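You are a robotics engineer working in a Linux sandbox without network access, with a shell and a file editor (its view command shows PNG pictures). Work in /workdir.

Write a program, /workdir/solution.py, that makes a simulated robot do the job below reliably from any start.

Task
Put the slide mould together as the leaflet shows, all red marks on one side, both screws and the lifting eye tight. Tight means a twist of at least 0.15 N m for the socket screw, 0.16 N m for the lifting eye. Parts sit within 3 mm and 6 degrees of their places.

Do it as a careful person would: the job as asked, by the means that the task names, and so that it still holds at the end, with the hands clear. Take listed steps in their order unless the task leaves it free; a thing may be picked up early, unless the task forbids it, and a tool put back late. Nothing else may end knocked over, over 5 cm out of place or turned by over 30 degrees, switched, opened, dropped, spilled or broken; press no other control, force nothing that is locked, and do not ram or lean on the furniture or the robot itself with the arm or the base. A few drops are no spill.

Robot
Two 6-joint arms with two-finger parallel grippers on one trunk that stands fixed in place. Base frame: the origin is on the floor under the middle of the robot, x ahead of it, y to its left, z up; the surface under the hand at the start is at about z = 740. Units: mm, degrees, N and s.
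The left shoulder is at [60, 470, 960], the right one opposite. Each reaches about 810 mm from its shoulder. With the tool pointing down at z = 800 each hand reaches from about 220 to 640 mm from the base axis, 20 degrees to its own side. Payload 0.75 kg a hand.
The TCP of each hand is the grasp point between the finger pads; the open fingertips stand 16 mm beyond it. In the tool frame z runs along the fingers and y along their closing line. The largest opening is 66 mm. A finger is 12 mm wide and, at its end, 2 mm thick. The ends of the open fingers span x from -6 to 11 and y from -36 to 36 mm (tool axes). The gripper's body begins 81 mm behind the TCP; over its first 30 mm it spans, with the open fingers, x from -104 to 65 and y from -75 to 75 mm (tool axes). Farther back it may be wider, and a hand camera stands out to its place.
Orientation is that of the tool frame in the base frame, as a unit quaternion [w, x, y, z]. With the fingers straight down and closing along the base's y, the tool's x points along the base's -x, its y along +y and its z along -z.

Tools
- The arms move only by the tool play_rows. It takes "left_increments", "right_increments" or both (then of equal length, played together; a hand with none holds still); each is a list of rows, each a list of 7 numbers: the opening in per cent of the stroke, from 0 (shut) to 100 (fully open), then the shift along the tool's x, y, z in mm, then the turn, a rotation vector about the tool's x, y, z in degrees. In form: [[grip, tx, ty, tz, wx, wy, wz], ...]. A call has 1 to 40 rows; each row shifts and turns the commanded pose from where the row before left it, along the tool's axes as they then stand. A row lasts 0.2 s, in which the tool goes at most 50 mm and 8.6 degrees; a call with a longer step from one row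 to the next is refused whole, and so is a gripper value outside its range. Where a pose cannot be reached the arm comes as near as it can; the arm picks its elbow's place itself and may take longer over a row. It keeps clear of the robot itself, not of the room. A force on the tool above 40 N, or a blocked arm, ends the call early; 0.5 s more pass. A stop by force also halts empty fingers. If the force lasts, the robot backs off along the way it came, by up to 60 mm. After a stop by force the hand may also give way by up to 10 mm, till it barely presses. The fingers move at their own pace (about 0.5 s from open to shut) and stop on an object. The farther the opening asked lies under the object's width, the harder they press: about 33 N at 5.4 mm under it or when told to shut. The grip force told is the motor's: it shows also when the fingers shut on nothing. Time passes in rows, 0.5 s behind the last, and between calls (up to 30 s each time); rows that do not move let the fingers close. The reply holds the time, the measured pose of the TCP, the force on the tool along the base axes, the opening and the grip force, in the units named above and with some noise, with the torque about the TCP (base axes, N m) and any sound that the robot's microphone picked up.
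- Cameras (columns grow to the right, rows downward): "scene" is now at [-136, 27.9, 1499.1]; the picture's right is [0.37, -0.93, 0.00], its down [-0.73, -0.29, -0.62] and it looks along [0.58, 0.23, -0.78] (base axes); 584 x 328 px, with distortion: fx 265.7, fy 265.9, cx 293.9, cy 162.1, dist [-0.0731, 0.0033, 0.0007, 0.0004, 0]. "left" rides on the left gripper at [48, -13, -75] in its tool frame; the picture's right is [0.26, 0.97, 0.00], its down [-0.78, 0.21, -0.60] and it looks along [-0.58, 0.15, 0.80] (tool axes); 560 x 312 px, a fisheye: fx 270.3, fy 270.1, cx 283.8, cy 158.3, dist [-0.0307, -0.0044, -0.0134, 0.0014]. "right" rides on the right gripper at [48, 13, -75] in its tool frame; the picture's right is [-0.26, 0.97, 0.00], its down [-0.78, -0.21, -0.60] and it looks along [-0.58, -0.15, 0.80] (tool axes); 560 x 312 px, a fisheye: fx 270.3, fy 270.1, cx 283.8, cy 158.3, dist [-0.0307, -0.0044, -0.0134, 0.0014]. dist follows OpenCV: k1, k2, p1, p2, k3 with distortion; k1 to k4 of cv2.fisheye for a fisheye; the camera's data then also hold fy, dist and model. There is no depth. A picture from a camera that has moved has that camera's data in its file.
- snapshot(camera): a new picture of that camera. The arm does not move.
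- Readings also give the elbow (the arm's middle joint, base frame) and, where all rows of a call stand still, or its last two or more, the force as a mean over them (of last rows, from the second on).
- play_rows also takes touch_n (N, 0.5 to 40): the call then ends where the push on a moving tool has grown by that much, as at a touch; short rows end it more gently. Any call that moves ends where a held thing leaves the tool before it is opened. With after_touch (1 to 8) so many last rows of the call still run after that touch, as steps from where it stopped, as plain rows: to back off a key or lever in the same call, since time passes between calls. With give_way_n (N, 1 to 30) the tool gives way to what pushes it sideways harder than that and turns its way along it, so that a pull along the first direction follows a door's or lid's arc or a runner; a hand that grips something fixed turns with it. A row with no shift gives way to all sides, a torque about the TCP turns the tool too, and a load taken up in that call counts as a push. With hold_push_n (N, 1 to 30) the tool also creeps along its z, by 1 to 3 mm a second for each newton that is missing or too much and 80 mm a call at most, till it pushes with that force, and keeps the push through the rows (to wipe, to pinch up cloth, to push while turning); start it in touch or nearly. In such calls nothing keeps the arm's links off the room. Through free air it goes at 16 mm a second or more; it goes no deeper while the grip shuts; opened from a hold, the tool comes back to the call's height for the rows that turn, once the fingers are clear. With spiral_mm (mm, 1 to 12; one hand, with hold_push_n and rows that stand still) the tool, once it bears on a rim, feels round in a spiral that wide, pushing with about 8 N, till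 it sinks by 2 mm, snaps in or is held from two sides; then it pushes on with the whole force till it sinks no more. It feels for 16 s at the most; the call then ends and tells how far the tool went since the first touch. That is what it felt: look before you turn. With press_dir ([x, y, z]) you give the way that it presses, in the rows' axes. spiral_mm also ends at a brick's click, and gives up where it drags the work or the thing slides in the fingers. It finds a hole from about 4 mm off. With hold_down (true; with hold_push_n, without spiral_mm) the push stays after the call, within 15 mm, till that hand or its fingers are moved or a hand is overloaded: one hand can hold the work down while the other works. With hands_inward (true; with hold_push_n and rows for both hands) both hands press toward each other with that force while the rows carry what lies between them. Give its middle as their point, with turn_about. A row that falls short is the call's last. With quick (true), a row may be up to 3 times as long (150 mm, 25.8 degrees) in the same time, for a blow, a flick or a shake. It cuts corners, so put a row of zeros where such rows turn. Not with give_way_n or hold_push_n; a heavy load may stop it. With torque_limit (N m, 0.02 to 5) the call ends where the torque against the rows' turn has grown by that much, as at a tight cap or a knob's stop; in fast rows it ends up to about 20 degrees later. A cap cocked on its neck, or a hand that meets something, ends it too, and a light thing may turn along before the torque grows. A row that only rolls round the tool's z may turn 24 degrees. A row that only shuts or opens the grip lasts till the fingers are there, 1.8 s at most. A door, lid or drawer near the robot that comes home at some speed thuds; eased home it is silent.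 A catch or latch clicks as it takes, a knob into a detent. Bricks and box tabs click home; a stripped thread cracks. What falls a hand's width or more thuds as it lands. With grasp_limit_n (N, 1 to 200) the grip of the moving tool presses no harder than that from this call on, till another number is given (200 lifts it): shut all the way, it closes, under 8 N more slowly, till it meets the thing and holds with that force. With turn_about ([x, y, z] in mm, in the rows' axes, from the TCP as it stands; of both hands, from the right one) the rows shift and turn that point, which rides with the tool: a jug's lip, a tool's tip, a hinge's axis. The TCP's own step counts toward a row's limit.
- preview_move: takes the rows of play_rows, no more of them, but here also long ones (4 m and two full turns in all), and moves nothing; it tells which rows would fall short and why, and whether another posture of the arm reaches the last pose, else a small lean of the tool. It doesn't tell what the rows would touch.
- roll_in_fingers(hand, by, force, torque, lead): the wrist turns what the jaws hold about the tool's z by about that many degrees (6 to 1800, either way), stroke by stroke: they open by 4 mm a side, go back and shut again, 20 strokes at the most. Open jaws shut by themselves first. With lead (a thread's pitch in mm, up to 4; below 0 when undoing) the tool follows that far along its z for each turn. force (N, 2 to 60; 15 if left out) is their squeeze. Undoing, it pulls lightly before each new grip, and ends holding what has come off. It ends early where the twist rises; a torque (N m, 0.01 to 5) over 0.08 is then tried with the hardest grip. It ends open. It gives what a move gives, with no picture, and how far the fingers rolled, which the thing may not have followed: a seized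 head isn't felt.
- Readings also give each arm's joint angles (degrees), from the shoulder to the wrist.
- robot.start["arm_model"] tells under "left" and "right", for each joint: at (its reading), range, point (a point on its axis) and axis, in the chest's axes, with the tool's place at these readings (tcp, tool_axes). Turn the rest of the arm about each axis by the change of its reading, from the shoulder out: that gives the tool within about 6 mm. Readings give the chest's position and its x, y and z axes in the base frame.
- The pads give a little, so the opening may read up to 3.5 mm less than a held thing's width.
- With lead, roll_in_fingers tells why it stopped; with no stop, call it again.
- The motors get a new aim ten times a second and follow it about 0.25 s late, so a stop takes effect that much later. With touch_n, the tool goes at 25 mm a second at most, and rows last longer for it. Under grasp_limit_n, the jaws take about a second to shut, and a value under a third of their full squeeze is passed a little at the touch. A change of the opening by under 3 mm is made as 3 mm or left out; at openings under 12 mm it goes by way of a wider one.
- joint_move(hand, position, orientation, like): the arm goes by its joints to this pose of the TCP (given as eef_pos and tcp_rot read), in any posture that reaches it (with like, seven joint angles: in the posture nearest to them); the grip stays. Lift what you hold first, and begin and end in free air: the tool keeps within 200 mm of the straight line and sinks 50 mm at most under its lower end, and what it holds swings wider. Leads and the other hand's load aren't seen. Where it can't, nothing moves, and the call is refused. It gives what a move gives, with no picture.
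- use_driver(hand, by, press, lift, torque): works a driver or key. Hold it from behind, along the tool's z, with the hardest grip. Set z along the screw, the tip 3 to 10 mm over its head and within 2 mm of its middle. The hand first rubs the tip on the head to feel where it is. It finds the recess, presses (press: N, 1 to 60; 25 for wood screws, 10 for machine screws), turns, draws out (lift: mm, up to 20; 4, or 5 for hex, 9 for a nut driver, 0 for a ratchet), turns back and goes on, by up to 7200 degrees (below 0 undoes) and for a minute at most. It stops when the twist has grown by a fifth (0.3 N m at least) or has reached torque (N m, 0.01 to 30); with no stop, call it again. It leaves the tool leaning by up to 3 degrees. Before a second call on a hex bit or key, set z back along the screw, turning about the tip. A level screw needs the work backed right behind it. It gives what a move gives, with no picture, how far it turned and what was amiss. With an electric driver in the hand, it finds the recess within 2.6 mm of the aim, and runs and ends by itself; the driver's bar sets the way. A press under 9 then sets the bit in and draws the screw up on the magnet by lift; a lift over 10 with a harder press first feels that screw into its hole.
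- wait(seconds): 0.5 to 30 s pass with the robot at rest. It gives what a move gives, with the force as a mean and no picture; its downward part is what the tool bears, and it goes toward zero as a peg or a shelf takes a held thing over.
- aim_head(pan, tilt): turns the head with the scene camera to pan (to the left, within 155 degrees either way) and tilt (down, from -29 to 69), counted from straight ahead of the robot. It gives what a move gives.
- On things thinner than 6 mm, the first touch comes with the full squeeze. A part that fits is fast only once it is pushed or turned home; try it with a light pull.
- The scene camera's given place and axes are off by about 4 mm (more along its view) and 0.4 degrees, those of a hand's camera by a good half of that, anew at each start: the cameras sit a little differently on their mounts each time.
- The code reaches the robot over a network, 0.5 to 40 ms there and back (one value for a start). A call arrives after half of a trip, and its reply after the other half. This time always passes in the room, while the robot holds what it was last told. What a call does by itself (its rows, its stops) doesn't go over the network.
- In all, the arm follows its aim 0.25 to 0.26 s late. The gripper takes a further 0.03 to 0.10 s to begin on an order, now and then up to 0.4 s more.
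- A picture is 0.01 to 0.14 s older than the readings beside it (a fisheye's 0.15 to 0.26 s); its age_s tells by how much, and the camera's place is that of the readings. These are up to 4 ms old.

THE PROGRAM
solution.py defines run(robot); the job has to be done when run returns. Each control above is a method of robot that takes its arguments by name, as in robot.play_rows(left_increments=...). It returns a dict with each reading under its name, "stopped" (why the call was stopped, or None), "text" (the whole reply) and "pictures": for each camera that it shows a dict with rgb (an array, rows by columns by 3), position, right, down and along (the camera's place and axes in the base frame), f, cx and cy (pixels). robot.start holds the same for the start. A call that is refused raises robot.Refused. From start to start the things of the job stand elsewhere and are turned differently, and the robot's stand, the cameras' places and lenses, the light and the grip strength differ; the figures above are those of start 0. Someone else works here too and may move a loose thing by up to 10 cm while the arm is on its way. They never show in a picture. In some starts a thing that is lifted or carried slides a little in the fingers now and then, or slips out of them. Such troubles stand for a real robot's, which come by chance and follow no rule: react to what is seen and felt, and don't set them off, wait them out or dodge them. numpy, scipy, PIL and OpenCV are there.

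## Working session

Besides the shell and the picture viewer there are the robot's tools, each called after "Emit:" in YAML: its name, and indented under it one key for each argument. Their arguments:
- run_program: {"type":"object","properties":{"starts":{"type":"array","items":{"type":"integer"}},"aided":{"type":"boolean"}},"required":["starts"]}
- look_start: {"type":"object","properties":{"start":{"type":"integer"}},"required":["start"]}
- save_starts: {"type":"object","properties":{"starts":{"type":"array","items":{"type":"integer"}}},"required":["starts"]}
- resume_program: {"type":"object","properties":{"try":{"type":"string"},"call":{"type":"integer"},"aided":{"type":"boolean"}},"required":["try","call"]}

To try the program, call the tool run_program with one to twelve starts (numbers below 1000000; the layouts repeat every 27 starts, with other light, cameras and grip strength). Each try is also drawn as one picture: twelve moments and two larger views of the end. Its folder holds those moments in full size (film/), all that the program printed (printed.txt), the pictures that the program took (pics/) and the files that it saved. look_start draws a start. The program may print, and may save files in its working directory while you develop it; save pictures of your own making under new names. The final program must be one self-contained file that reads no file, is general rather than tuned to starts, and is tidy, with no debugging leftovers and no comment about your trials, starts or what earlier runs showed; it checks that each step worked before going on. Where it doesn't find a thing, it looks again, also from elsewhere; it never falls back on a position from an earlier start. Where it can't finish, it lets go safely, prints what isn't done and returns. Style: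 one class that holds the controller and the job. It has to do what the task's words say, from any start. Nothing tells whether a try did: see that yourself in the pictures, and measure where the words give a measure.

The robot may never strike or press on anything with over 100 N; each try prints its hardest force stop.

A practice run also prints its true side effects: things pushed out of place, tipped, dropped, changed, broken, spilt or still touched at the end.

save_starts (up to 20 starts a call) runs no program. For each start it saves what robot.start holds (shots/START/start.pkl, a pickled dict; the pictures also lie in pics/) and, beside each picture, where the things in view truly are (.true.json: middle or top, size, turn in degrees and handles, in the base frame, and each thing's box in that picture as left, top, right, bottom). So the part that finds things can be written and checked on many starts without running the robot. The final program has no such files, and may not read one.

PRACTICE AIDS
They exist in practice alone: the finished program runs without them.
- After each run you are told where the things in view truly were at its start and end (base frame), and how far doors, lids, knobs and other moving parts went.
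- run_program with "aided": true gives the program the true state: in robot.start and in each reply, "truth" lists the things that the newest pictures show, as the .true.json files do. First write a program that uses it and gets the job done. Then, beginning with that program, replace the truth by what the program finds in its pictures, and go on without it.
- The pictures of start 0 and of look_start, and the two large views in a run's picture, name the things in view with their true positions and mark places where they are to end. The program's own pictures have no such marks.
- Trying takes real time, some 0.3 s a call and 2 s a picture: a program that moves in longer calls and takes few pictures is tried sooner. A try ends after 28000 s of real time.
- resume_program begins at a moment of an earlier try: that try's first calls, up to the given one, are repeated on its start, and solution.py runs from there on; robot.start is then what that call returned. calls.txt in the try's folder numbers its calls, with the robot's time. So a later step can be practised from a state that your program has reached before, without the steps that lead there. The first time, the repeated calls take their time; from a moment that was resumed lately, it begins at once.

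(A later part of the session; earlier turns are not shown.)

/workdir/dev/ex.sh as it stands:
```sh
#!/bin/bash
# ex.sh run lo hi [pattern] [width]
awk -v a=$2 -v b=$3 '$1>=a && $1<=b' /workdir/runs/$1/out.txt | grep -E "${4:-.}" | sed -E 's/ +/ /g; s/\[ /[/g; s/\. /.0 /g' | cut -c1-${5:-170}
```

```bash
cd /workdir; sed -n 960,1399p src/f_job.py
```

```text
            aim = aim + (end - self.joints(arm)).clip(-1, 1) * (0.7 if again else 1)

    def bear_down(self, arm, tool):
        """Goes down to a pose at which a heavy part rests, so that the arm no longer carries it."""
        load, arm.load = arm.load, None
        try:
            self.line(arm, raised(tool, -2.5), 3, free=False)
        finally:
            arm.load = load if arm.part else None

    def rock_in(self, arm, goal, tool):
        """Lowers the core, and shifts it about till both of its tabs drop into their notches. Tells whether they did."""
        self.bear_down(arm, tool)
        for shift in ROCKING:
            gap = (self.tool(arm) - tool)[2, 3]
            self.log('  lowered to', 0, (self.tool(arm) - tool)[:3, 3], self.reading(arm, 'ft_force'))  #D
            if gap < 2.2:
                break
            aside = shifted(tool, goal[:3, :3] @ shift)
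            self.sync(arm)
            self.line(arm, raised(aside, gap + 1), 2.5, free=False)
            self.bear_down(arm, aside)
        return (self.tool(arm) - tool)[2, 3] < 2.2

    def lower(self, arm, seat, goal, astray, searching):
        """Lowers the held part into its seat; tells whether it got there.

        A screw first catches its washer if that lies astray. searching: it feels for the way at the rim."""
        part, tool, last = arm.part, goal @ inverse(arm.hold), max(seat.short, arm.grasp.short)
        if solve(arm, tool)[1] < 1:
            raise RuntimeError(f'the {part.name} cannot be put in as it now hangs')
        if not seat.entry:
            self.close_in(arm, raised(tool, last + 0.8), 0.4)
            self.grip(arm, arm.grasp.width + 0.8)
            return True
        dragging = np.linalg.norm(astray) > 1.7
        self.close_in(arm, shifted(tool, astray * (0.85 if dragging else 0.4) + (seat.entry + 3) * Z), 1.0 if part.kind.large else 0.5)
        self.log('  over seat', step_between(goal, self.tool(arm) @ arm.hold))  #D
        arm.bumped, lag = True, self.joints(arm) - arm.aim
        if part.name == 'core':
            return self.rock_in(arm, goal, tool)
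        if dragging:
            self.sink(arm, tool[2, 3] + seat.entry - 3.5, lag)
            self.log('  caught', astray, (self.tool(arm) - tool)[:3, 3])  #D
            self.line(arm, shifted(tool, -0.6 * unit(astray) + (seat.entry - 3) * Z), 2, free=False)
            self.log('  dragged', (self.tool(arm) - tool)[:3, 3])  #D
            lag = None
        for depth in [*np.arange(seat.entry - 7, last + 2, -10), last]:
            at_rim = (self.tool(arm) - tool)[2, 3] > seat.entry - 2
            if not depth and part.kind.large:
                self.bear_down(arm, tool)
            elif lag is None:
                self.line(arm, raised(tool, depth or -2.5), 3, free=False)
            else:
                self.sink(arm, tool[2, 3] + min(depth or -2, seat.entry - 6), lag)
            self.log('  lowered to', depth, (self.tool(arm) - tool)[:3, 3], self.reading(arm, 'ft_force'))  #D
            limit = min(depth + min(3.5, 0.4 * seat.entry), seat.entry - 2.2)
            if (self.tool(arm) - tool)[2, 3] > limit and (searching or not at_rim):
                self.seek(arm, 8)
                lag = None
            gap = (self.tool(arm) - tool)[:3, 3]
            self.log('  then', gap)  #D
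            if gap[2] > limit or np.hypot(*gap[:2]) > 6:
                return part.name.endswith('plate') and gap[2] < seat.entry - 9
            if gap[2] < last + 1:
                break
            tool = shifted(tool, gap * (1, 1, 0))
        return part.name != 'eye' or self.stands(arm, goal)

    def stands(self, arm, goal):
        """Looks whether the held part is upright in its hole, and has not just given way in the fingers."""
        self.weigh_up(self.look(arm), arm)
        pose = self.tool(arm) @ arm.hold
        gap = (pose - goal)[:3, 3]
        self.log('  stands', gap, angle_between(pose[:3, 2], Z))  #D
        return angle_between(pose[:3, 2], Z) < 7 and np.hypot(*gap[:2]) < 5 and gap[2] < 3

    def washers_under(self, seat):
        return [thing for thing in self.things
                if thing.name == 'washer' and thing.goal and seat.thread and (thing.goal.place == seat.place)[:2].all()]

    def straying(self, washer, look):
        """How far a washer lies from its hole. A screw's tip can draw it back from nearby."""
        seen = not look or self.inspect(washer)
        astray = (washer.pose - self.base.pose @ washer.goal.place)[:3, 3] * (1, 1, 0)
        if not seen or np.linalg.norm(astray) > 9:
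            washer.done = False
            raise RuntimeError('the washer has been pushed aside')
        return astray

    def put_in(self, arm, seat, pose):
        """Puts the held part into a seat on the base. The eye gets its first turn there, so that it stands."""
        part, place = arm.part, seat.place @ flat(0, 0, 0, yaw_of(inverse(self.base.pose) @ pose) * seat.spins)
        part.homes.append(Record(on=self.base, place=place, seat=seat))
        for count, peck in enumerate([None] * 3 if part.kind.large else PECKS + [None] * 2):
            astray = sum((self.straying(washer, count > 0) for washer in self.washers_under(seat)), np.zeros(3))
            if seat.spins and solve(arm, self.base.pose @ place @ inverse(arm.hold))[1] < 6:
                places = spins_of(place)
                tools = self.base.pose @ places @ inverse(arm.hold)
                place = places[tool_costs(arm, self.room(), tools, arm.grasp.snug, lift_from(seat), seat.tight).argmin()]
            goal = self.line_up(arm, seat, place)
            aside = turn(Z * heading(self.tool(arm)[:3, 0])) @ (*(peck or (0, 0)), 0)
            if self.lower(arm, seat, shifted(goal, aside), astray, searching=peck is None):
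                break
            self.rise(arm, max(15, seat.entry + 18 - (self.tool(arm) @ arm.hold - goal)[2, 3]))
        else:
            raise RuntimeError(f'the {part.name} does not go in')
        if seat.thread and part.name == 'eye':
            start = self.tool(arm)
            foot = (goal[:3, 3] + carry(start, arm.hold[:3, 3])) / 2
            self.glide(arm, first_stroke(arm, self.room(), raised(start, -2), foot), free=False)
            part.turned = -turn_of(self.tool(arm) @ inverse(start))[2] % 360
            self.log('  first stroke', part.turned, (self.tool(arm) @ arm.hold - goal)[:3, 3])  #D
            goal = goal @ flat(0, 0, 0, -part.turned)
        part.felt = True
        self.let_go(arm, goal, seat)

    # ------------------------------------------------------------ tightening, pressing and checking

    def feel_along(self, arm, path, strokes):
        """Turns what the fingers hold step by step, till it stays behind and so forces them apart.

        Gives how far it did that (far below zero if they slid off it), and the least opening."""
        least = self.reading(arm, 'opening')
        for aim in self.ahead_of_lag(arm, path)[0]:
            self.steer(arm, aim)
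            opening = self.reading(arm, 'opening')
            least = max(min(least, opening), strokes.narrowest)
            self.note_feel(arm)  #D
            if not -5 < opening - least < strokes.forced or arm.aim is not aim:
                break
        return opening - least, least

    def tighten(self, part):
        """Turns a screw or the eye, which stands in its thread, stroke by stroke. Tells whether it got tight.

        It is tight when its flats force the jaws apart, which takes well over the twist that is asked for."""
        seat, room, eye = part.seat, self.room(part), part.name == 'eye'
        foot = carry(self.base.pose, seat.place[:3, 3])
        plans = [plan for plan in (strokes_at(arm, room, foot, eye) for arm in self.arms) if plan]
        if not plans:
            raise RuntimeError(f'there is no room to turn the {part.name}')
        strokes = min(plans, key=lambda plan: plan.cost)
        arm, facing, shift, sag = strokes.arm, heading(part.pose[:3, 1]), np.zeros(3), 0.0
        self.log('STROKES', arm.name, strokes.cost, strokes.lean, len(strokes.poses))  #D

        def next_stroke():
            poses = [shifted(pose, shift + Z * max(0, strokes.fall - part.turned / 360 * PITCH)) for pose in strokes.poses]
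            askew = [abs((heading(pose[:3, 1]) - facing + 90) % 180 - 90) * eye for pose in poses[:max(1, len(poses) - 2)]]
            return poses[next((index for index, angle in enumerate(askew) if angle < 5.5), int(np.argmin(askew))):]

        def drawn_from(pose):
            """How far the shut fingers are from a pose, along their closing line and in height."""
            error, across = (self.tool(arm) - pose)[:3, 3], unit(pose[:3, 1] * (1, 1, 0))
            return (error @ across * across + error * Z).clip(-3, 3)

        arm.opening = strokes.opening + 6
        self.travel(arm, raised(next_stroke()[0], 40))
        if not self.track(self.look(arm), self.base, widely=False):
            self.keep_up_with(self.look(arm), arm, self.base)
            raise RuntimeError('the base has been moved')
        shift = (carry(self.base.pose, seat.place[:3, 3]) - foot) * (1, 1, 0)
        self.line(arm, next_stroke()[0], 6, free=False)
        full, stop, proofs, misses = 360 * seat.thread / PITCH, None, 0, 0
        for _ in range(int(2 * full / (10 * len(strokes.poses))) + 8):
            poses = next_stroke()
            aims = [raised(pose, -sag) for pose in poses]
            self.grip(arm, strokes.opening)
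            self.glide(arm, way_back(arm, self.tool(arm), aims), free=False)
            width = self.grip(arm, 0)
            start, errors, forced = self.joints(arm), [drawn_from(poses[0])], 0.0
            if not -4 < width - strokes.width < 4:
                misses, shift = misses + 1, shift - Z
                if misses > 3 or eye:
                    raise RuntimeError(f'the fingers lost the {part.name} while turning it')
            elif stop and eye or part.turned > strokes.loose * full:
                forced, least = self.feel_along(arm, joint_path(arm, aims[1:]), strokes)
                if forced <= -5:
                    shift[2] = max(-2, shift[2] - 0.6)
                elif not eye and least > 11.3 and part.turned > full + 300:
                    shift[2] = min(2, shift[2] + 0.6)
            else:
                stop = self.glide(arm, joint_path(arm, aims[1:]), free=False, **({'torque_limit': 0.3} if eye else {}))
            angle = sweep_of(arm, start, self.joints(arm))
            part.turned += angle
            facing = heading(self.tool(arm)[:3, 1]) + 3.5 * max(0, self.reading(arm, 'opening') - width) * eye
            part.place = seat.place @ flat(0, 0, -min(seat.thread, part.turned / 360 * PITCH), facing - 90 - yaw_of(self.base.pose))
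            self.settle(self.base, self.base.pose)
            error = np.mean(errors + [drawn_from(poses[-1])] * (angle > 10 * len(poses) - 15), 0)
            shift, sag = shift + 0.7 * error * (1, 1, 0), np.clip(sag + 0.6 * error[2], -4, 4)
            self.note_stroke(arm, part, part.turned, angle, width, stop, poses, forced, error, shift, sag)  #D
            proofs += forced >= strokes.forced
            if proofs == strokes.proofs:
                break
        self.grip(arm, strokes.opening)
        self.rise(arm, 45)
        return proofs == strokes.proofs

    def bear_on(self, part, points, height=0.0):
        """Presses the tips of the shut fingers on the best of some points of a part, the earlier the better.

        The part may stand that much higher. Gives the arm, and its pose with the tips just at the point."""
        tools = np.array([pose @ new_grasp((0, 0, 0), 0, lean, 0, 0, depth=0).pose
                          for point in points for lean in (0, -15, 15, -30, 30) for pose in spins_of(frame(point))])
        room, offers = self.room(part), []
        for arm in self.arms:
            turns = np.array([np.linalg.norm(step_between(self.tool(arm), tool)[3:]) for tool in tools])
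            costs = tool_costs(arm, room, raised_all(tools, 2), finger_points(0), 30)
            costs += turns / 60 + 8 * (1 + tools[:, 2, 2]) + 2 * arm.parked + np.arange(len(tools)) // 120
            offers.append((costs.min(), arm, tools[costs.argmin()]))
        cost, arm, tool = min(offers, key=lambda offer: offer[0])
        if not np.isfinite(cost):
            return None, None
        arm.opening = 0
        self.travel(arm, raised(tool, height + 25))
        self.line(arm, raised(tool, height + 10), 5)
        self.line(arm, raised(tool, -12), 3, free=False)
        self.log('  pressed', (self.tool(arm) - tool)[:3, 3], self.reading(arm, 'ft_force'))  #D
        return arm, tool

    def ease_off(self, arm):
        """Lifts the tips of the shut fingers off what they press on."""
        tool = self.tool(arm)
        self.line(arm, raised(tool, 10), 4, free=False)
        self.line(arm, raised(tool, 45), 10)
        arm.opening = 40

    def press(self, part):
        """Pushes a part down into its seat. Gives how far over that it is felt to be then."""
        home = self.base.pose @ part.seat.place
        height = (part.pose - home)[2, 3]
        arm, tool = self.bear_on(part, [carry(home, part.kind.crown)], max(0, height))
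        if arm:
            height = (self.tool(arm) - tool)[2, 3]
            self.ease_off(arm)
        return height

    def drag(self, part):
        """Draws a part that cannot be gripped where it lies toward the middle of the table, under the fingertips."""
        room, rim, middle = self.room(part), carry(part.pose, part.kind.rim), middle_of(part)
        start = min(0, headroom(room.near, np.eye(4), rim))

        def remoteness(shift):
            barred = min(headroom(room.near, frame(share * shift), rim) for share in (0.5, 1)) < start - 1
            return 999 * barred + np.linalg.norm(middle + shift - TABLE_MIDDLE) / 2 - min(40, room.free[cells_of(rim + shift)].mean())

        shift = min((turn(Z * angle) @ X * length for angle in range(0, 360, 15) for length in (30, 60)), key=remoteness)
        points = np.vstack([middle, carry(part.pose, part.kind.marks[0][0][2][:30])])
        points[:, 2] = heights_of([part], self.wall)[cells_of(points)]
        arm, tool = self.bear_on(part, sorted(points[points[:, 2] > TABLE], key=lambda point: np.linalg.norm(point - middle)))
        if arm:
            lag, poses = self.joints(arm) - arm.aim, straight(arm, self.tool(arm), shifted(self.tool(arm), shift), 4)
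            self.play(arm, joint_path(arm, poses) - arm.zeros - lag)
            self.log('  dragged', shift, (self.tool(arm) - tool)[:3, 3], self.reading(arm, 'ft_force'))  #D
            self.settle(part, shifted(part.pose, (self.tool(arm) - tool)[:3, 3] * (1, 1, 0)))
            self.ease_off(arm)
            self.keep_up_with(self.look(arm), arm, part)

    def finish(self, part):
        """Sees to it that a part in its seat is home there and tight; else it is stuck, and has to be put in anew."""
        def height():
            if not self.inspect(part):
                self.uproot(part)
                raise RuntimeError(f'the {part.name} is not in its place')
            ends = part.kind.points if part.kind.large else [(0, 0, 0)]
            return (carry(part.place, ends) - carry(seat.place, ends))[:, 2].max() - 0.7 * part.kind.large

        seat, felt, part.felt = part.seat, part.felt, False
        gap = 0.0 if felt and seat.thread else height()
        off = step_between(seat.place, part.place)
        if seat.thread:
            tight = gap < 4 and self.tighten(part)
            gap = 0.0 if tight and part.turned / 360 * PITCH > 0.8 * seat.thread else height() + seat.thread
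            part.done = tight and gap < 2
            part.stuck = gap > 2 and (part.turned < 360 or not tight)
        else:
            askew = np.hypot(*off[:2]) > 4.5 if part.name == 'washer' else abs(off[1]) + 1.54 * abs(off[5]) > 2.3
            if part.name in ('washer', 'core') and askew:
                gap = np.inf
            elif part.name != 'washer' and (gap > 2 or part.name.endswith('plug')):
                gap = min(self.press(part), height())
            part.done = gap < 2.5 or part.name == 'washer' and not askew
            part.stuck = not part.done
        if part.done and part.name != 'washer':
            part.place = seat.place @ flat(0, 0, -seat.thread, yaw_of(part.place) * seat.spins)
            self.settle(self.base, self.base.pose)
        self.note_done(part, gap)  #D

    # ------------------------------------------------------------ the whole job

    def hop(self, part):
        """Takes a part one hop toward its goal; tells whether it is seen to be home there."""
        seat, route = part.goal, next((arm.route for arm in self.arms if arm.part is part), None)
        if not route:
            for thing in [self.base] + [home.on for home in part.homes] + [part.on, part]:
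                if thing and thing.pose is None:
                    self.find(thing)
            if part.seat is not seat or part.stuck:
                if part.kind.mass > 0.5:
                    self.survey()
                route = self.plan(part, seat)
                for washer in self.washers_under(seat) if route.seat and part.seat is not seat else []:
                    washer.done = False
                    self.persist(self.hop, washer)
                if not self.take(part, route):
                    return False
        if route and route.seat:
            self.put_in(route.arm, route.seat, route.end)
        elif route:
            self.set_down(route.arm, route.end)
        if part.seat is seat:
            self.finish(part)
        return part.done

    def put_aside(self, arm):
        """Puts the held part on the table, where there is room and strength for that."""
        kind, room = arm.part.kind, self.room()
        if headroom(room.near, self.tool(arm) @ arm.hold, kind.points) < 15:
            self.rise(arm, 20)
        tool, out = self.tool(arm), distance_from(arm.root[:3, 3])
        least = out(tool[None, :3, 3])[0] - 30 if strain(arm, tool, arm.load) > LIFTABLE + 0.3 else 0
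        stations = table_stations(kind, room, kind.rests, [distance_from(tool[:3, 3])])
        if carry(arm.route.start, kind.points)[:, 2].min() < TABLE + 2 and kind.large:
            stations.append(new_station([arm.route.start], cost=4))
        offers = [(cost + station.cost, pose) for station in stations if out(station.poses[:1, :3, 3])[0] > least
                  for cost, pose in zip(grasp_costs(arm, room, station.poses, arm.grasp, None, True), station.poses)]
        cost, pose = min(offers, key=lambda offer: offer[0], default=(np.inf, None))
        if np.isfinite(cost):
            self.set_down(arm, pose)

    def recover(self):
        """After a mishap, empties the hands if that can be done well, and lifts them clear."""
        for arm in self.arms:
            if arm.part:
                arm.load = load_of(arm.part.kind, arm.hold)
                self.check_grip(arm)
                self.put_aside(arm)
            elif not arm.parked and clearance(arm, self.room(), self.tool(arm)[None], bulk(arm))[0] < 45:
                self.grip(arm, max(arm.opening, min(STROKE, self.reading(arm, 'opening') + 6)))
                self.rise(arm, 50)

    def persist(self, step, *details):
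        """Repeats a step, with a recovery after each mishap, till it tells that it is done."""
        trouble = None
        for _ in range(TRIES):
            try:
                if trouble:
                    self.recover()
                trouble = None
                if step(*details):
                    return
            except Exception as error:
                trouble = error
                self.log('TROUBLE', trouble)  #D
        raise RuntimeError(trouble or 'a part could not be put in its place')

    def assemble(self, name, seat):
        """Brings the nearest part of that name into its seat, by as many hops and tries as it takes."""
        def remoteness(part):
            return min(np.linalg.norm((part.pose - arm.root)[:2, 3]) for arm in self.arms) if part.pose is not None else 999

        part = min((thing for thing in self.things if thing.name == name and not thing.done), key=remoteness)
        part.goal = seat
        self.persist(self.hop, part)

    def fetch_early(self, part):
        """Moves a part to a free place if it lies on another, or if the grown mould would bar the way to it.

        Tells whether all is well."""
        if part.pose is None and part.last is None:
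            return True
        if part.pose is None:
            self.find(part)
        kind, left = part.kind, self.arms[0].root[:3, 3]
        top = new_body(SHAPES['top plate'], self.base.pose @ dict(STEPS)['top plate'].place)
        rooms = self.room(part), self.room(part, [top])
        places = table_stations(kind, rooms[1], kind.rests[:1], [distance_from(left, least=430)])
        places = [pose for place in places if place.cost < 2 for pose in place.poses]
        if not places:
            return True
        stations = [new_station(spins_of(part.pose) if kind.round else [part.pose]), new_station(places)]
        now, later = (min(best_routes(kind, self.arms, room, stations), key=lambda route: route.cost, default=None)
                      for room in rooms)
        if not now or later and later.cost < now.cost + 12 and not part.on:
            return True
        self.note_route(part, now)  #D
        if self.take(part, now):
            self.set_down(now.arm, now.end)
        return False

    def get_ready(self):
        self.call('aim_head', pan=5, tilt=55)
        self.survey()
        self.calibrate_arms()
        self.survey()
        leftmost = max(carry(thing.pose, thing.kind.points)[:, 1].max() for thing in self.standing())
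        self.area = (*TABLE_AREA[:3], leftmost - 20)
        key = self.guesses(self.scene, self.thing('key rest'), (TABLE_AREA[0], 420, *self.area[2:]), 5)[0]
        if key.score > 0.55 and not key.on:
            self.settle(self.thing('key rest'), key.pose)
        found = [self.locate(thing) for thing in self.things[:8] if thing.pose is None]
        self.chart()
        if all(found):
            self.offside |= cv2.dilate(self.clutter.astype(np.uint8), disc(8)) > 0
        self.ready = True
        self.note_world()  #D
        for name in ('bush', 'eye'):
            self.persist(self.fetch_early, self.thing(name))

    def leave_off(self):
        """Lets go of whatever is held, and takes both hands clear."""
        for attempt in range(4):
            try:
                for arm in self.arms:
                    if arm.part and attempt:
                        self.lay_down(arm)
                self.recover()
                if not any(arm.part for arm in self.arms):
                    for arm in self.arms:
                        self.park(arm)
                    return
            except Exception as trouble:
                print(f'While taking the hands clear: {trouble}.')

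    def run(self):
        steps = list(STEPS)
        try:
            self.get_ready()
            while steps:
                self.assemble(*steps[0])
                steps.pop(0)
            print('The mould is put together.')
        except Exception as trouble:
            self.log('TROUBLE', trouble)  #D
            print(f'Stopped: {trouble}. Not done: {", ".join(name for name, _ in steps)}.')
        self.leave_off()


def run(robot):
    MouldJob(robot).run()
```

```bash
cd /workdir; bash dev/ex.sh 049_start123 757 973 . 190 | head -130
```

```text
757 under base 0.81 150 [0.09 -0.05 1.13 0.0 0.1 -0.09] dT [0.6 -1.4] yaw 0 tilt 0 foot 0(1)
757 seated bush 0.76 [44] [0.05 -0.34 -1.0 0.05 -0.08 -0.09] dT [2.0 -0.3] yaw 0 tilt 0 foot 51(51)
757 lies [0.19 -0.23 -2.21 0.0 0.0 0.0 ] True
757 DONE bush -2.21 dT [1.9 -0.1] yaw 0 tilt 0 foot 51(52) [1.74 0.99]
757 ROUTE t=1363 washer right grasp 5 cost 18.3 lean 0->0 [470.0 -83.0 770.] -> [345.0 -10.0 740.] table
761 track rack 0.90 267 [0.62 -1.71 0.01 -0.07 -0.03 0.06] dT [1.7 -1.5] yaw 0 tilt 0 foot 0(0)
761 sight washer 0.98 [36] [-0.06 0.16 0.0 0.0 0.0 0.0 ] dT [0.9 -2.2] yaw 0 tilt 0 foot 30(30)
764 track rack 0.89 234 [-0.36 0.16 0.32 0.05 0.1 0.16] dT [1.8 -1.2] yaw 0 tilt 0 foot 0(0)
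764 sight washer 0.96 [36] [0.06 0.13 0.0 0.0 0.0 0.0 ] dT [1.2 -2.1] yaw 0 tilt 0 foot 30(30)
765 at grasp [-1.41 -1.84 -2.25]
767 at grasp [-0.69 -1.24 -1.12]
768 shut 14.00 of 16
772 hold washer 0.90 [28] [0.38 -0.42 -0.01 0.03 -0.13 0.0 ] tilt 0.2 dT [1.2 -1.4] yaw 0 tilt 4 foot 76(76)
775 set down [0.43 -0.27 4.16]
778 ROUTE t=1396 washer left grasp 15 cost 9.2 lean 0->0 [345.0 -10.0 740.] -> [441.0 258.0 803.] seat
782 track washer 0.94 [36] [-0.11 -2.23 0.0 0.0 0.0 0.0 ] dT [4.3 -2.5] yaw 0 tilt 0 foot 0(0)
785 track washer 0.94 [36] [0.06 -0.09 0.0 0.0 0.0 0.0 ] dT [4.4 -2.5] yaw 0 tilt 0 foot 0(0)
788 closing in [0.81 -0.61 1.69]
790 closing in [0.3 0.19 -0.17]
791 at grasp [-0.37 0.22 1.33]
794 shut 13.90 of 16
798 hold washer 0.91 [27] [-7.53 0.44 0.0 -0.0 0.08 0.0 ] tilt 0.1 dT [4.0 -1.5] yaw 0 tilt 1 foot 48(49)
801 hold washer 0.78 [27] [0.17 -0.03 0.0 -0.02 -0.1 0.0 ] tilt 0.6 dT [2.1 -1.1] yaw 0 tilt 1 foot 96(96)
801 track base 0.63 408 [-0.87 0.48 0.8 0.07 0.12 0.07] dT [1.6 -1.3] yaw 0 tilt 0 foot 0(0)
801 centred 0.91 [12] [-0.1 -0.14]
804 closing in [0.43 -0.47 0.45]
806 closing in [0.03 0.03 -0.16]
813 under base 0.50 449 [-0.06 1.65 0.26 0.16 0.04 0.9 ] dT [2.6 -2.6] yaw 0 tilt 0 foot 0(0)
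813 seated washer 0.25 [36] [1.66 -1.33 0.13 0.04 -0.16 0.9 ] dT [2.5 8.4] yaw 0 tilt 0 foot 63(63)
813 lies [0.22 -0.8 -0.0 0.0 0.0 0.0 ] True
813 guesses washer hand (439,245 0 e52 c-11) (418,208 0 e46 c-2) (418,208 0 e46 c-4) (418,173 0 e4 c32) (541,341 0 e17 c0) dT [0.8 -1.0 ] yaw 0 tilt 0 foot 63(63)
816 under base 0.65 467 [-0.19 1.87 1.17 -0.05 0.12 1.14] dT [2.8 -2.8] yaw 0 tilt 0 foot 0(1)
816 seated washer 0.32 [36] [6.64 -3.27 1.2 0.12 0.05 1.14] dT [3.7 3.2] yaw 0 tilt 0 foot 63(64)
816 lies [4.71 -2.67 0.0 0.0 0.0 0.0 ] True
816 guesses washer hand (401,145 0 e23 c30) (449,137 0 e29 c-10) (523,255 0 e9 c27) (440,171 0 e18 c-9) (410,271 0 e13 c0) dT [-37.5 -102.0 ] yaw 0 tilt 0 foot 63(63)
816 TROUBLE the washer is not in its place
819 under base 0.54 436 [-0.19 1.64 0.47 0.17 0.03 1.08] dT [2.7 -2.5] yaw 0 tilt 0 foot 0(0)
819 seated washer 0.25 [36] [4.13 -4.36 0.34 0.03 -0.17 1.08] dT [1.3 4.7] yaw 0 tilt 0 foot 63(63)
819 lies [2.65 -3.86 -0.0 0.0 0.0 0.0 ] True
819 guesses washer hand (440,246 0 e49 c-7) (412,216 0 e35 c-8) (417,175 0 e3 c40) (529,337 0 e17 c0) (565,257 0 e0 c29) dT [1.1 -1.0 ] yaw 0 tilt 0 foot 63(63)
822 under base 0.64 469 [-0.37 1.78 1.21 -0.07 0.21 1.15] dT [2.9 -2.6] yaw 0 tilt 0 foot 0(1)
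822 seated washer 0.31 [36] [6.47 -3.42 1.24 0.21 0.07 1.15] dT [3.4 3.3] yaw 0 tilt 0 foot 63(64)
822 lies [4.61 -2.88 0.0 0.0 0.0 0.0 ] True
822 guesses washer hand (455,140 0 e33 c-10) (522,255 0 e11 c20) (445,266 0 e11 c21) (377,163 0 e0 c36) (445,174 0 e17 c-7) dT [16.5 -106.5] yaw 0 tilt 0 foot 63(63)
824 scene camera [0.6 0.8 0.65 0.0 0.0 0.88 0.58 0.46 0.46 0.66 0.53 0.0 0.0 0.82 0.76 0.8 0.53]
827 guesses washer hand (439,246 0 e67 c-14) (570,127 0 e28 c0) (585,133 0 e28 c0) (296,188 0 e24 c0) (585,118 0 e22 c0) dT [0.9 -0.8] yaw 0 tilt 0 foot 63(63)
830 guesses washer hand (439,245 0 e52 c-14) (469,187 0 e29 c19) (352,198 0 e14 c21) (363,195 0 e29 c-22) (371,168 0 e0 c25) dT [0.9 -1.4] yaw 0 tilt 0 foot 63(63)
834 guesses washer hand (583,201 0 e27 c0) (583,168 0 e25 c0) (568,162 0 e21 c0) (489,282 0 e3 c33) (616,234 0 e26 c-14) dT [144.9 -45.9] yaw 0 tilt 0 foot 63(0)
834 guesses washer scene (361,176 0 e30 c30) (666,89 0 e43 c0) (533,328 0 e39 c0) (502,277 0 e1 c35) (241,138 0 e28 c3) dT [-77.1 -70.2] yaw 0 tilt 0 foot 63(63)
837 guesses washer hand (353,199 0 e14 c35) (347,196 0 e13 c13) (359,164 0 e13 c0) (378,157 0 e1 c19) (358,151 0 e5 c0) dT [-85.3 -47.6] yaw 0 tilt 0 foot 63(63)
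841 guesses washer hand (473,286 0 e9 c37) (469,314 0 e20 c0) (409,274 0 e18 c0) (429,268 0 e20 c-7) (510,308 0 e2 c27) dT [34.1 39.5] yaw 0 tilt 0 foot 63(63)
845 guesses washer hand (626,246 0 e36 c-6) (612,249 0 e37 c-23) (614,108 0 e34 c-27) (484,162 0 e0 c31) (449,-19 0 e15 c0) dT [187.8 -0.0 ] yaw 0 tilt 0 foot 63(0)
848 guesses washer hand (264,198 0 e37 c-10) (254,187 0 e15 c22) (415,389 0 e25 c0) (410,303 0 e25 c0) (258,207 0 e14 c20) dT [-174.2 -48.9] yaw 0 tilt 0 foot 63(16)
851 guesses washer hand (344,211 0 e43 c0) (186,145 0 e26 c20) (184,144 0 e27 c16) (185,54 0 e17 c36) (186,73 0 e24 c12) dT [-94.6 -35.3] yaw 0 tilt 0 foot 63(0)
854 guesses washer hand (571,-33 0 e43 c0) (569,-180 0 e42 c0) (659,91 0 e22 c0) (581,36 0 e20 c0) (663,91 0 e18 c0) dT [104.3 -2.1] yaw 0 tilt 0 foot 30(22)
857 guesses washer hand (185,10 0 e34 c12) (436,-170 0 e32 c0) (185,-56 0 e22 c10) (185,30 0 e18 c18) (185,-33 0 e19 c15) dT [-281.6 41.0 ] yaw 0 tilt 0 foot 30(0)
860 guesses washer hand (569,-181 0 e47 c0) (656,-262 0 e25 c-14) (458,-270 0 e14 c0) (571,-263 0 e21 c-15) (501,-263 0 e18 c-15) dT [102.4 -150.8] yaw 0 tilt 0 foot 30(22)
863 guesses washer hand (183,-170 0 e67 c7) (183,-261 0 e60 c3) (219,-316 0 e45 c-30) (460,-201 0 e28 c0) (195,-261 0 e28 c0) dT [-283.9 -139.4] yaw 0 tilt 0 foot 30(0)
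866 guesses washer hand (185,-202 0 e26 c31) (185,-189 0 e25 c25) (187,-205 0 e24 c19) (185,-155 0 e19 c24) (185,-175 0 e13 c33) dT [-281.0 -171.7] yaw 0 tilt 0 foot 30(0)
866 TROUBLE the washer is nowhere to be seen
872 under base 0.57 415 [-0.91 1.52 -0.8 0.04 0.17 0.62] dT [3.2 -2.0 ] yaw 0 tilt 0 foot 0(0)
872 seated washer 0.60 [14] [6.75 -1.81 -0.83 0.17 -0.04 0.62] dT [4.9 4.0 ] yaw 0 tilt 0 foot 63(62)
872 lies [5.31 -2.26 -0.0 0.0 0.0 0.0 ] True
872 guesses washer hand (487,191 0 e5 c29) (375,166 0 e1 c31) (526,287 0 e0 c32) (317,233 0 e7 c0) (370,156 0 e7 c0) dT [48.5 -55.7] yaw 0 tilt 0 foot 63(63)
875 under base 0.65 357 [-0.56 2.13 0.41 0.29 0.26 0.93] dT [3.2 -2.7] yaw 0 tilt 0 foot 0(0)
875 seated washer 0.46 [36] [5.03 -5.77 0.16 0.26 -0.29 0.93] dT [0.7 3.1] yaw 0 tilt 0 foot 63(63)
875 lies [3.18 -5.51 0.0 0.0 0.0 0.0 ] True
875 guesses washer hand (438,244 0 e63 c3) (571,146 0 e36 c0) (519,129 0 e35 c-5) (520,129 0 e30 c-5) (571,127 0 e27 c0) dT [-0.1 -2.2] yaw 0 tilt 0 foot 63(63)
879 under base 0.55 437 [-0.07 0.96 0.4 -0.2 0.02 1.13] dT [2.3 -2.1] yaw 0 tilt 0 foot 0(0)
879 seated washer 0.29 [33] [0.06 -2.3 0.52 0.17 0.1 1.13] dT [-0.1 -4.5] yaw 0 tilt 0 foot 63(63)
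879 lies [-3.02 -13.66 0.0 0.0 0.0 0.0 ] True
879 guesses washer hand (439,246 0 e46 c-14) (414,112 0 e19 c28) (539,346 0 e21 c0) (458,289 0 e12 c17) (528,336 0 e18 c0) dT [0.4 -0.7] yaw 0 tilt 0 foot 63(63)
882 under base 0.62 428 [-0.2 1.89 1.03 -0.1 0.14 1.07] dT [2.9 -2.8] yaw 0 tilt 0 foot 0(1)
882 seated washer 0.31 [32] [0.77 -2.9 1.07 0.16 -0.06 1.07] dT [0.6 -5.1] yaw 0 tilt 0 foot 63(64)
882 lies [-2.79 -13.61 0.0 0.0 0.0 0.0 ] True
882 guesses washer hand (377,163 0 e0 c39) (475,288 0 e23 c-8) (390,190 0 e2 c31) (425,265 0 e16 c0) (441,170 0 e16 c-1) dT [-61.3 -83.5] yaw 0 tilt 0 foot 63(63)
882 TROUBLE the washer is not in its place
885 under base 0.55 436 [0.17 1.13 0.44 -0.2 -0.04 1.02] dT [2.2 -2.4] yaw 0 tilt 0 foot 0(0)
885 seated washer 0.28 [33] [-0.09 -2.14 0.58 0.14 0.15 1.02] dT [-0.2 -4.3] yaw 0 tilt 0 foot 63(63)
885 lies [-3.17 -13.31 0.0 0.0 0.0 0.0 ] True
885 guesses washer hand (411,112 0 e7 c43) (412,215 0 e25 c-2) (539,341 0 e21 c0) (363,195 0 e33 c-25) (458,289 0 e10 c17) dT [-28.0 -134.] yaw 0 tilt 0 foot 63(63)
888 under base 0.63 425 [-0.03 2.03 1.23 0.01 0.12 1.03] dT [2.8 -3.0 ] yaw 0 tilt 0 foot 0(1)
888 seated washer 0.27 [36] [3.0 5.6 1.22 0.06 -0.1 1.03] dT [2.9 3.4] yaw 0 tilt 0 foot 63(64)
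888 lies [-0.32 -5.08 0.0 0.0 0.0 0.0 ] True
888 guesses washer hand (444,174 0 e17 c16) (377,163 0 e0 c43) (451,139 0 e24 c-8) (396,216 0 e0 c33) (441,169 0 e15 c-7) dT [5.8 -72.8] yaw 0 tilt 0 foot 63(81)
890 scene camera [0.6 0.8 0.66 0.0 0.0 0.88 0.57 0.42 0.5 0.67 0.5 0.0 0.0 0.83 0.78 0.8 0.59]
893 guesses washer hand (439,244 0 e71 c-17) (288,175 0 e38 c0) (292,187 0 e32 c0) (490,119 0 e31 c-8) (586,131 0 e25 c0) dT [0.9 -2.3] yaw 0 tilt 0 foot 63(63)
896 guesses washer hand (428,107 0 e35 c14) (411,112 0 e19 c39) (439,244 0 e44 c-16) (374,213 0 e11 c39) (444,119 0 e23 c4) dT [-38.9 138.5] yaw 0 tilt 0 foot 30(0)
900 guesses washer hand (584,200 0 e23 c0) (616,247 0 e29 c-17) (570,162 0 e18 c0) (482,161 0 e10 c13) (607,196 0 e18 c-7) dT [146.0 -46.4] yaw 0 tilt 0 foot 63(0)
900 guesses washer scene (361,176 0 e27 c29) (659,89 0 e41 c1) (662,90 0 e37 c5) (502,277 0 e1 c32) (244,137 0 e30 c3) dT [-77.1 -70.2] yaw 0 tilt 0 foot 63(63)
904 guesses washer hand (353,197 0 e14 c30) (627,247 0 e23 c-9) (583,-3 0 e18 c0) (564,-3 0 e17 c0) (421,101 0 e16 c0) dT [-113.3 228.9] yaw 0 tilt 0 foot 30(63)
907 guesses washer hand (525,323 0 e7 c37) (442,224 0 e29 c-7) (563,288 0 e25 c0) (513,222 0 e6 c24) (510,330 0 e17 c0) dT [86.6 77.0 ] yaw 0 tilt 0 foot 63(63)
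910 guesses washer hand (187,170 0 e41 c14) (186,170 0 e39 c18) (185,300 0 e39 c14) (221,131 0 e34 c-2) (186,144 0 e21 c16) dT [-251.9 -76.4] yaw 0 tilt 0 foot 63(0)
913 guesses washer hand (184,441 0 e51 c24) (439,245 0 e65 c-10) (184,449 0 e34 c23) (185,256 0 e16 c39) (270,211 0 e30 c0) dT [-254.0 195.] yaw 0 tilt 0 foot 63(0)
916 guesses washer hand (573,-181 0 e48 c0) (573,-131 0 e48 c0) (585,102 0 e21 c0) (572,92 0 e21 c0) (572,113 0 e20 c0) dT [106.3 -150.6] yaw 0 tilt 0 foot 30(22)
919 guesses washer hand (187,-104 0 e61 c11) (414,113 0 e37 c0) (411,111 0 e39 c-3) (421,118 0 e37 c-1) (437,-44 0 e29 c0) dT [-279.1 -73.4] yaw 0 tilt 0 foot 30(0)
922 guesses washer hand (576,-262 0 e30 c-9) (438,-198 0 e25 c0) (473,-263 0 e22 c-3) (521,-182 0 e20 c0) (470,-274 0 e16 c-1) dT [109.5 -231.1] yaw 0 tilt 0 foot 30(0)
925 guesses washer hand (217,-278 0 e23 c0) (217,-263 0 e28 c-14) (214,-266 0 e17 c0) (258,-263 0 e21 c-12) (268,-278 0 e17 c-12) dT [-249.2 -247.2] yaw 0 tilt 0 foot 30(0)
925 TROUBLE the washer is nowhere to be seen
928 under base 0.51 453 [-0.08 1.14 0.26 -0.12 0.07 0.93] dT [2.4 -2.2] yaw 0 tilt 0 foot 0(0)
928 seated washer 0.30 [34] [-0.13 -2.32 0.33 0.14 0.01 0.93] dT [-0.3 -4.5] yaw 0 tilt 0 foot 63(63)
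928 lies [-3.31 -13.67 0.0 0.0 0.0 0.0 ] True
928 guesses washer hand (439,246 0 e50 c-14) (410,113 0 e16 c31) (541,342 0 e28 c0) (416,176 0 e3 c31) (528,339 0 e16 c0) dT [0.5 -0.9] yaw 0 tilt 0 foot 63(63)
931 under base 0.62 426 [-0.37 1.52 1.12 -0.06 0.06 1.21] dT [2.8 -2.4] yaw 0 tilt 0 foot 0(1)
931 seated washer 0.27 [32] [0.51 -2.43 1.15 0.08 -0.02 1.21] dT [0.4 -4.6] yaw 0 tilt 0 foot 63(64)
931 lies [-2.97 -13.57 0.0 0.0 0.0 0.0 ] True
931 guesses washer hand (401,146 0 e19 c31) (428,254 0 e20 c26) (444,174 0 e16 c11) (447,136 0 e23 c-10) (396,214 0 e0 c35) dT [-37.7 -100.3] yaw 0 tilt 0 foot 63(63)
933 scene camera [0.59 0.8 0.67 0.0 0.0 0.88 0.57 0.47 0.43 0.67 0.56 0.0 0.0 0.83 0.78 0.8 0.6 ]
936 guesses washer hand (438,245 0 e56 c-2) (410,113 0 e21 c43) (482,118 0 e35 c0) (571,117 0 e35 c0) (570,107 0 e34 c0) dT [-0.5 -1.5] yaw 0 tilt 0 foot 63(63)
939 guesses washer hand (437,246 0 e62 c-10) (356,202 0 e17 c24) (404,152 0 e9 c28) (439,224 0 e1 c31) (349,190 0 e15 c0) dT [-1.3 -0.6] yaw 0 tilt 0 foot 63(63)
943 guesses washer hand (508,313 0 e9 c27) (538,321 0 e22 c0) (589,243 0 e36 c-30) (536,252 0 e0 c34) (612,234 0 e25 c-31) dT [69.9 66.1] yaw 0 tilt 0 foot 63(63)
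943 guesses washer scene (362,176 0 e31 c30) (666,90 0 e37 c4) (328,-263 0 e41 c0) (533,327 0 e39 c0) (372,156 0 e37 c0) dT [-76.7 -70.3] yaw 0 tilt 0 foot 63(63)
946 guesses washer hand (374,186 0 e6 c24) (362,195 0 e35 c-34) (352,212 0 e16 c0) (345,194 0 e11 c0) (377,165 0 e0 c21) dT [-64.1 -60.7] yaw 0 tilt 0 foot 63(63)
950 guesses washer hand (626,243 0 e26 c21) (570,150 0 e21 c0) (443,-19 0 e19 c0) (507,208 0 e0 c33) (521,222 0 e0 c31) dT [187.1 -3.2] yaw 0 tilt 0 foot 63(0)
954 guesses washer hand (538,324 0 e24 c0) (530,334 0 e23 c0) (482,323 0 e17 c0) (543,299 0 e1 c31) (507,315 0 e3 c25) dT [100.0 77.9] yaw 0 tilt 0 foot 63(0)
957 guesses washer hand (426,67 0 e38 c8) (188,223 0 e14 c42) (189,70 0 e26 c17) (274,119 0 e31 c0) (353,198 0 e15 c31) dT [-40.1 98.5] yaw 0 tilt 0 foot 30(0)
960 guesses washer hand (186,424 0 e43 c27) (185,376 0 e33 c37) (186,424 0 e36 c24) (186,409 0 e39 c16) (186,488 0 e20 c41) dT [-252.7 177.8] yaw 0 tilt 0 foot 63(0)
963 guesses washer hand (388,101 0 e54 c2) (388,101 0 e48 c3) (574,-81 0 e42 c0) (575,-32 0 e40 c0) (412,112 0 e20 c39) dT [-78.3 132.2] yaw 0 tilt 0 foot 30(0)
966 guesses washer hand (189,79 0 e21 c28) (189,79 0 e21 c26) (190,-60 0 e13 c38) (189,64 0 e29 c4) (188,54 0 e15 c26) dT [-277.5 110.1] yaw 0 tilt 0 foot 30(0)
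970 guesses washer hand (570,-181 0 e40 c0) (570,-133 0 e36 c0) (572,-261 0 e20 c-10) (469,-261 0 e21 c-14) (502,-261 0 e18 c-11) dT [103.3 -150.7] yaw 0 tilt 0 foot 30(22)
973 guesses washer hand (182,-417 0 e52 c-11) (442,-108 0 e25 c0) (186,-392 0 e11 c23) (220,-303 0 e17 c2) (452,-97 0 e15 c0) dT [-284.1 -386.5] yaw 0 tilt 0 foot 30(0)
973 TROUBLE the washer is nowhere to be seen
973 SKIP washer
```

```bash
cd /workdir; cat dev/g_debug.py | head -150; ls runs/049_start123/dbg | awk -F_ '$1>=757' | tr '\n' ' '
```

```text
import pickle,os,time,traceback
np.set_printoptions(precision=2,suppress=True,linewidth=200)
NAMES={'mould base':'base','tread insert':'insert','last core':'core','parts rack':'rack','guide pin':'pin','socket screw':'screw','sprue bush':'bush','lifting eye':'eye'}
DBG=Record(out=None,calls=[],truth={},T={},n=0,lags=[],views=[],summary=[],trouble=0)
class Skip(KeyboardInterrupt): pass
def wrap(a): return (a+180)%360-180
def _log(s,*a):
    if DBG.out is None: DBG.out=open('out.txt','w');os.makedirs('dbg',exist_ok=True)
    print('%d'%len(DBG.calls),*[('%.2f'%x if isinstance(x,(float,np.floating)) else np.array(x) if isinstance(x,list) and x and isinstance(x[0],float) else x) for x in a],file=DBG.out,flush=True)
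    if a[0]=='TROUBLE':
        if not isinstance(a[1],(RuntimeError,s.robot.Refused)): print(traceback.format_exc(),file=DBG.out,flush=True);DBG.summary.append('EXC')
        DBG.summary.append('%d:%s'%(len(DBG.calls),str(a[1])[:60]));DBG.trouble+=1
        pickle.dump(dict(things=[(t.name,t.pose,t.on and t.on.name,t.place) for t in s.things],wall=s.wall,clutter=s.clutter,offside=s.offside,arms=[(a.root,a.zeros) for a in s.arms]),open('dbg/state%d.pkl'%len(DBG.calls),'wb')) if 'no way' in str(a[1]) or 'no room' in str(a[1]) else 0
        if DBG.trouble>MAXTROUBLE or sum('nowhere' in x for x in DBG.summary[-2:])==2: raise Skip
def _record(s,tool,o,r):
    DBG.calls.append((tool,o,{k:v for k,v in r.items() if k not in('pictures','text')}))
    if r.get('truth'):
        DBG.T={}
        for t in r['truth']: DBG.T.setdefault(NAMES.get(t['name'],t['name']),[]).append(t)
        DBG.truth.update(DBG.T)
    ex=[l for l in r['text'].split('\n') if not l.startswith(('left_','right_','time_s','chest','head pan','taken','stops so far')) and 'allow a turn' not in l]
    if ex: s.log('  !',' | '.join(ex).replace('; the commanded pose is now the measured one',''))
def _truth(name,p):
    L=DBG.T.get(name,[])
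    if not L: return 'T?'
    t=min(L,key=lambda t:np.linalg.norm(np.array(t['centre'])-p));return t
def _cmp(thing,pose):
    c=middle_of(thing,pose) if thing.name!='eye' else carry(pose,(0,0,26));t=_truth(thing.name,c)
    if t=='T?': return t
    return 'dT %s yaw %d tilt %d foot %d(%d)'%((c-t['centre'])[:2].round(1),0 if thing.kind.round else wrap(yaw_of(pose)-t['yaw']),t['tilt'],t['foot_top_z'][0]-740,pose[2,3]-740)
def _draw(v,bodies,name,others=(),tinted=False):
    s=2;im=cv2.resize((255*(np.asarray(v.data['rgb'])/255.)**.8).astype(np.uint8),None,fx=s,fy=s,interpolation=cv2.INTER_CUBIC)
    for b in bodies:
        e=visible(v,b,list(bodies)+list(others))
        if not len(e): continue
        _,px,n=trace(v,b.pose,e);o,st=match(v.tint_slopes if tinted else v.slopes,px,n,e[:,6],.8)
        for p,oo,ss in zip(px,o,st): cv2.circle(im,tuple(np.round(((p+.5)*s-.5)*16).astype(int)),14,(0,255,0) if abs(oo)<1 and ss>.15 else (255,0,255),-1,cv2.LINE_AA,4)
    im=im[::-1,::-1] if v.fisheye else im
    cv2.imwrite('dbg/%04d_%s.jpg'%(len(DBG.calls),name.replace(' ','')),im[...,::-1],[cv2.IMWRITE_JPEG_QUALITY,88])
def _note_fit(s,what,v,thing,f):
    s.log(' ',what,thing.name,f.score,f.seen if len(f.seen)<3 else sum(f.seen),step_between(thing.pose,f.pose) if thing.pose is not None else '',_cmp(thing,f.pose))
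    _draw(v,[new_body(thing.shape,f.pose)]+[new_body(r.shape,f.pose@r.place) for r in s.riders(thing)],what+'_'+thing.name,s.near(f.pose[:3,3],thing),thing.name=='eye' and f.pose[2,3]<770)
def _note_guesses(s,v,thing,G):
    s.log('  guesses',thing.name,'hand' if v.fisheye else 'scene',' '.join('(%d,%d %d e%d c%d)'%(*middle_of(thing,g.pose)[:2],yaw_of(g.pose),g.score*100,g.colour*100) for g in G[:5]),_cmp(thing,G[0].pose) if G else '')
    if G: _draw(v,[new_body(thing.shape,g.pose) for g in G[:1]],'guess_'+thing.name,(),thing.name=='eye')
def _note_hold(s,v,arm,b):
    P=s.tool(arm)@b.pose;pv=frame(arm.grasp.middle);s.log('  hold',arm.part.name,b.score,b.seen,step_between(pv,b.pose@inverse(arm.hold)@pv),'tilt %.1f'%angle_between(P[:3,2],Z),_cmp(arm.part,P))
    _draw(v,[new_body(arm.part.shape,b.pose)],'hold_'+arm.part.name)
def _note_view(s,arm,v):
    DBG.views.append(dict(call=len(DBG.calls),arm=arm.name,data={k:x for k,x in v.data.items() if k!='rgb'},tool=s.tool(arm),mount=arm.mount.copy(),opening=arm.opening_read,part=arm.part and arm.part.name,hold=arm.hold,joints=s.joints(arm),
        things=[(t.name,t.pose,t.on and t.on.name,t.place) for t in s.things],T=DBG.T))
def _note_lag(s,arm,q,run,free):
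    if free: DBG.lags.append((arm.name,q,run,s.joints(arm)-arm.aim,s.joints(arm)-q,arm.load and (arm.load.place,arm.load.mass)))
def _note_route(s,part,r):
    G=r.start@r.grasp.pose;H=r.end@r.grasp.pose
    s.log('ROUTE t=%d'%s.now['time_s'],part.name,r.arm.name,'grasp',r.number,'cost %.1f'%r.cost,'lean %d->%d'%(angle_between(G[:3,2],-Z),angle_between(H[:3,2],-Z)),r.start[:3,3].round(),'->',r.end[:3,3].round(),'seat' if r.seat else 'table')
def _note_calibration(s):
    for a in s.arms: s.log('zeros',a.name,a.zeros,step_between(a.told.root,a.root))
def _note_world(s):
    for t in s.things[:8]:
        DBG.T=DBG.truth;s.log('world',t.name,None if t.pose is None else (t.pose[:2,3].round(),_cmp(t,t.pose)))
def _rel(s,part):
    c=middle_of(part) if part.name!='eye' else carry(part.pose,(0,0,26));t=_truth(part.name,c);B=DBG.truth.get('base')
    if t=='T?' or not B: return None
    B=flat(*B[0]['centre'][:2],TABLE,B[0]['yaw']);return carry(inverse(B),t['centre'])[:2]-carry(inverse(s.base.pose),c)[:2],t['foot_top_z'][0]-part.pose[2,3],t['tilt']
def _note_done(s,part,h):
    r=_rel(s,part);s.log('DONE' if part.done else 'NOTHOME',part.name,h,_cmp(part,part.pose),r and r[0])
    if part.done and r and (np.linalg.norm(r[0])>3.5 or r[2]>3 or abs(r[1])>2.5): DBG.summary.append('%d:BAD %s %s'%(len(DBG.calls),part.name,r))
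    if not part.done: DBG.summary.append('%d:NOTHOME %s'%(len(DBG.calls),part.name))
    if part.name==STOPAFTER and all(t.done for t in s.things if t.name==part.name): raise KeyboardInterrupt
DBG.feel=[]
def _note_feel(s,arm): DBG.feel.append('%.1f/%d'%(s.reading(arm,'opening'),-100*(np.array(s.reading(arm,'torque'))@s.told_pose(arm)[:3,2])))
def _note_stroke(s,arm,part,turned,angle,width,stop,poses,twist,error,shift,sag):
    s.log('  stroke %d +%d of %d'%(turned,angle,10*len(poses)-10),'w',width,'stop' if stop else '','forced',twist,'err',error,'shift',shift,'sag',sag,' '.join(DBG.feel));DBG.feel.clear()
    if STROKELOOK: s.call('snapshot',camera=arm.name);t=_truth(part.name,s.tool(arm)[:3,3]);s.log('     ',t if t=='T?' else (t['centre'],t['yaw'],t['tilt'],t['foot_top_z']))
for _k,_v in list(globals().items()):
    if _k in('_log','_record') or _k.startswith('_note_'): setattr(MouldJob,_k[1:],_v)
MAXTROUBLE,STOPAFTER,STROKELOOK,DROP,DROPONLY=6,None,False,0,None
_call,_glide,_assemble=MouldJob.call,MouldJob.glide,MouldJob.assemble;RNG=np.random.default_rng();DBG.free=False;DBG.dropped=0
MAXCALLS=2600
def call(s,tool,**o):
    if len(DBG.calls)>MAXCALLS: DBG.summary.append('MAXCALLS');raise SystemExit
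    arm=tool=='play_rows' and next(a for a in s.arms if a.name+'_increments' in o)
    if arm and DROP and DBG.free and arm.part and DBG.dropped<1 and (not DROPONLY or arm.part.name in DROPONLY):
        key=arm.name+'_increments';rows=o[key]
        for k,r in enumerate(rows):
            if RNG.random()<np.linalg.norm(r[1:4])/DROP*{'pin':.5,'cavity plate':2,'top plate':2}.get(arm.part.name,1):
                rows=[[100*min(66,arm.grasp.width+10)/66 if i>=k else r[0],*r[1:]] for i,r in enumerate(rows[:k+2])]
                reply=_call(s,tool,**{**o,key:rows});DBG.dropped+=1;s.log('INJECTED',arm.part.name,(s.tool(arm)@arm.hold)[:3,3].round())
                return dict(reply,stopped='it left the tool')
    return _call(s,tool,**o)
def glide(s,arm,path,free=True,**o):
    DBG.free=free
    try: return _glide(s,arm,path,free,**o)
    finally: DBG.free=False
def assemble(s,name,seat):
    DBG.trouble=DBG.dropped=0
    try: _assemble(s,name,seat)
    except (Skip,RuntimeError):
        DBG.summary.append('SKIP '+name);s.log('SKIP',name)
        if KINDS[name].large or not DROP: raise KeyboardInterrupt
        L=[t for t in s.things if t.name==name and not t.done];max(L,key=lambda t:(t.last is not None)+len(t.tried)).done=True
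        for a in s.arms:
            if a.part: s.lay_down(a)
        s.recover()
MouldJob.call,MouldJob.glide,MouldJob.assemble=call,glide,assemble
def run(robot):
    s=MouldJob(robot);t=time.process_time()
    try: s.run()
    except (KeyboardInterrupt,SystemExit): pass
    except Exception: s.log(traceback.format_exc());print('CRASH',traceback.format_exc()[-300:])
    finally:
        print('t=%d cpu=%d done=%d'%(s.now['time_s'],time.process_time()-t,sum(t.done for t in s.things)),'; '.join(DBG.summary).replace('the ','').replace(' slipped out of fingers','!').replace(' is nowhere to be seen',' LOST')[:600])
        pickle.dump(dict(calls=DBG.calls,views=DBG.views,lags=DBG.lags),open('log.pkl','wb'))
def _note_hole(s,v,f): _draw(v,[new_body(SHAPES['screw hole'],f.pose)],'hole')
MouldJob.note_hole=_note_hole
0757_seated_bush.jpg 0757_under_base.jpg 0761_sight_washer.jpg 0761_track_rack.jpg 0764_sight_washer.jpg 0764_track_rack.jpg 0772_hold_washer.jpg 0782_track_washer.jpg 0785_track_washer.jpg 0798_hold_washer.jpg 0801_hold_washer.jpg 0801_hole.jpg 0801_track_base.jpg 0813_guess_washer.jpg 0813_seated_washer.jpg 0813_under_base.jpg 0816_guess_washer.jpg 0816_seated_washer.jpg 0816_under_base.jpg 0819_guess_washer.jpg 0819_seated_washer.jpg 0819_under_base.jpg 0822_guess_washer.jpg 0822_seated_washer.jpg 0822_under_base.jpg 0827_guess_washer.jpg 0830_guess_washer.jpg 0834_guess_washer.jpg 0837_guess_washer.jpg 0841_guess_washer.jpg 0845_guess_washer.jpg 0848_guess_washer.jpg 0851_guess_washer.jpg 0854_guess_washer.jpg 0857_guess_washer.jpg 0860_guess_washer.jpg 0863_guess_washer.jpg 0866_guess_washer.jpg 0872_guess_washer.jpg 0872_seated_washer.jpg 0872_under_base.jpg 0875_guess_washer.jpg 0875_seated_washer.jpg 0875_under_base.jpg 0879_guess_washer.jpg 0879_seated_washer.jpg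 0879_under_base.jpg 0882_guess_washer.jpg 0882_seated_washer.jpg 0882_under_base.jpg 0885_guess_washer.jpg 0885_seated_washer.jpg 0885_under_base.jpg 0888_guess_washer.jpg 0888_seated_washer.jpg 0888_under_base.jpg 0893_guess_washer.jpg 0896_guess_washer.jpg 0900_guess_washer.jpg 0904_guess_washer.jpg 0907_guess_washer.jpg 0910_guess_washer.jpg 0913_guess_washer.jpg 0916_guess_washer.jpg 0919_guess_washer.jpg 0922_guess_washer.jpg 0925_guess_washer.jpg 0928_guess_washer.jpg 0928_seated_washer.jpg 0928_under_base.jpg 0931_guess_washer.jpg 0931_seated_washer.jpg 0931_under_base.jpg 0936_guess_washer.jpg 0939_guess_washer.jpg 0943_guess_washer.jpg 0946_guess_washer.jpg 0950_guess_washer.jpg 0954_guess_washer.jpg 0957_guess_washer.jpg 0960_guess_washer.jpg 0963_guess_washer.jpg 0966_guess_washer.jpg 0970_guess_washer.jpg 0973_guess_washer.jpg 
```

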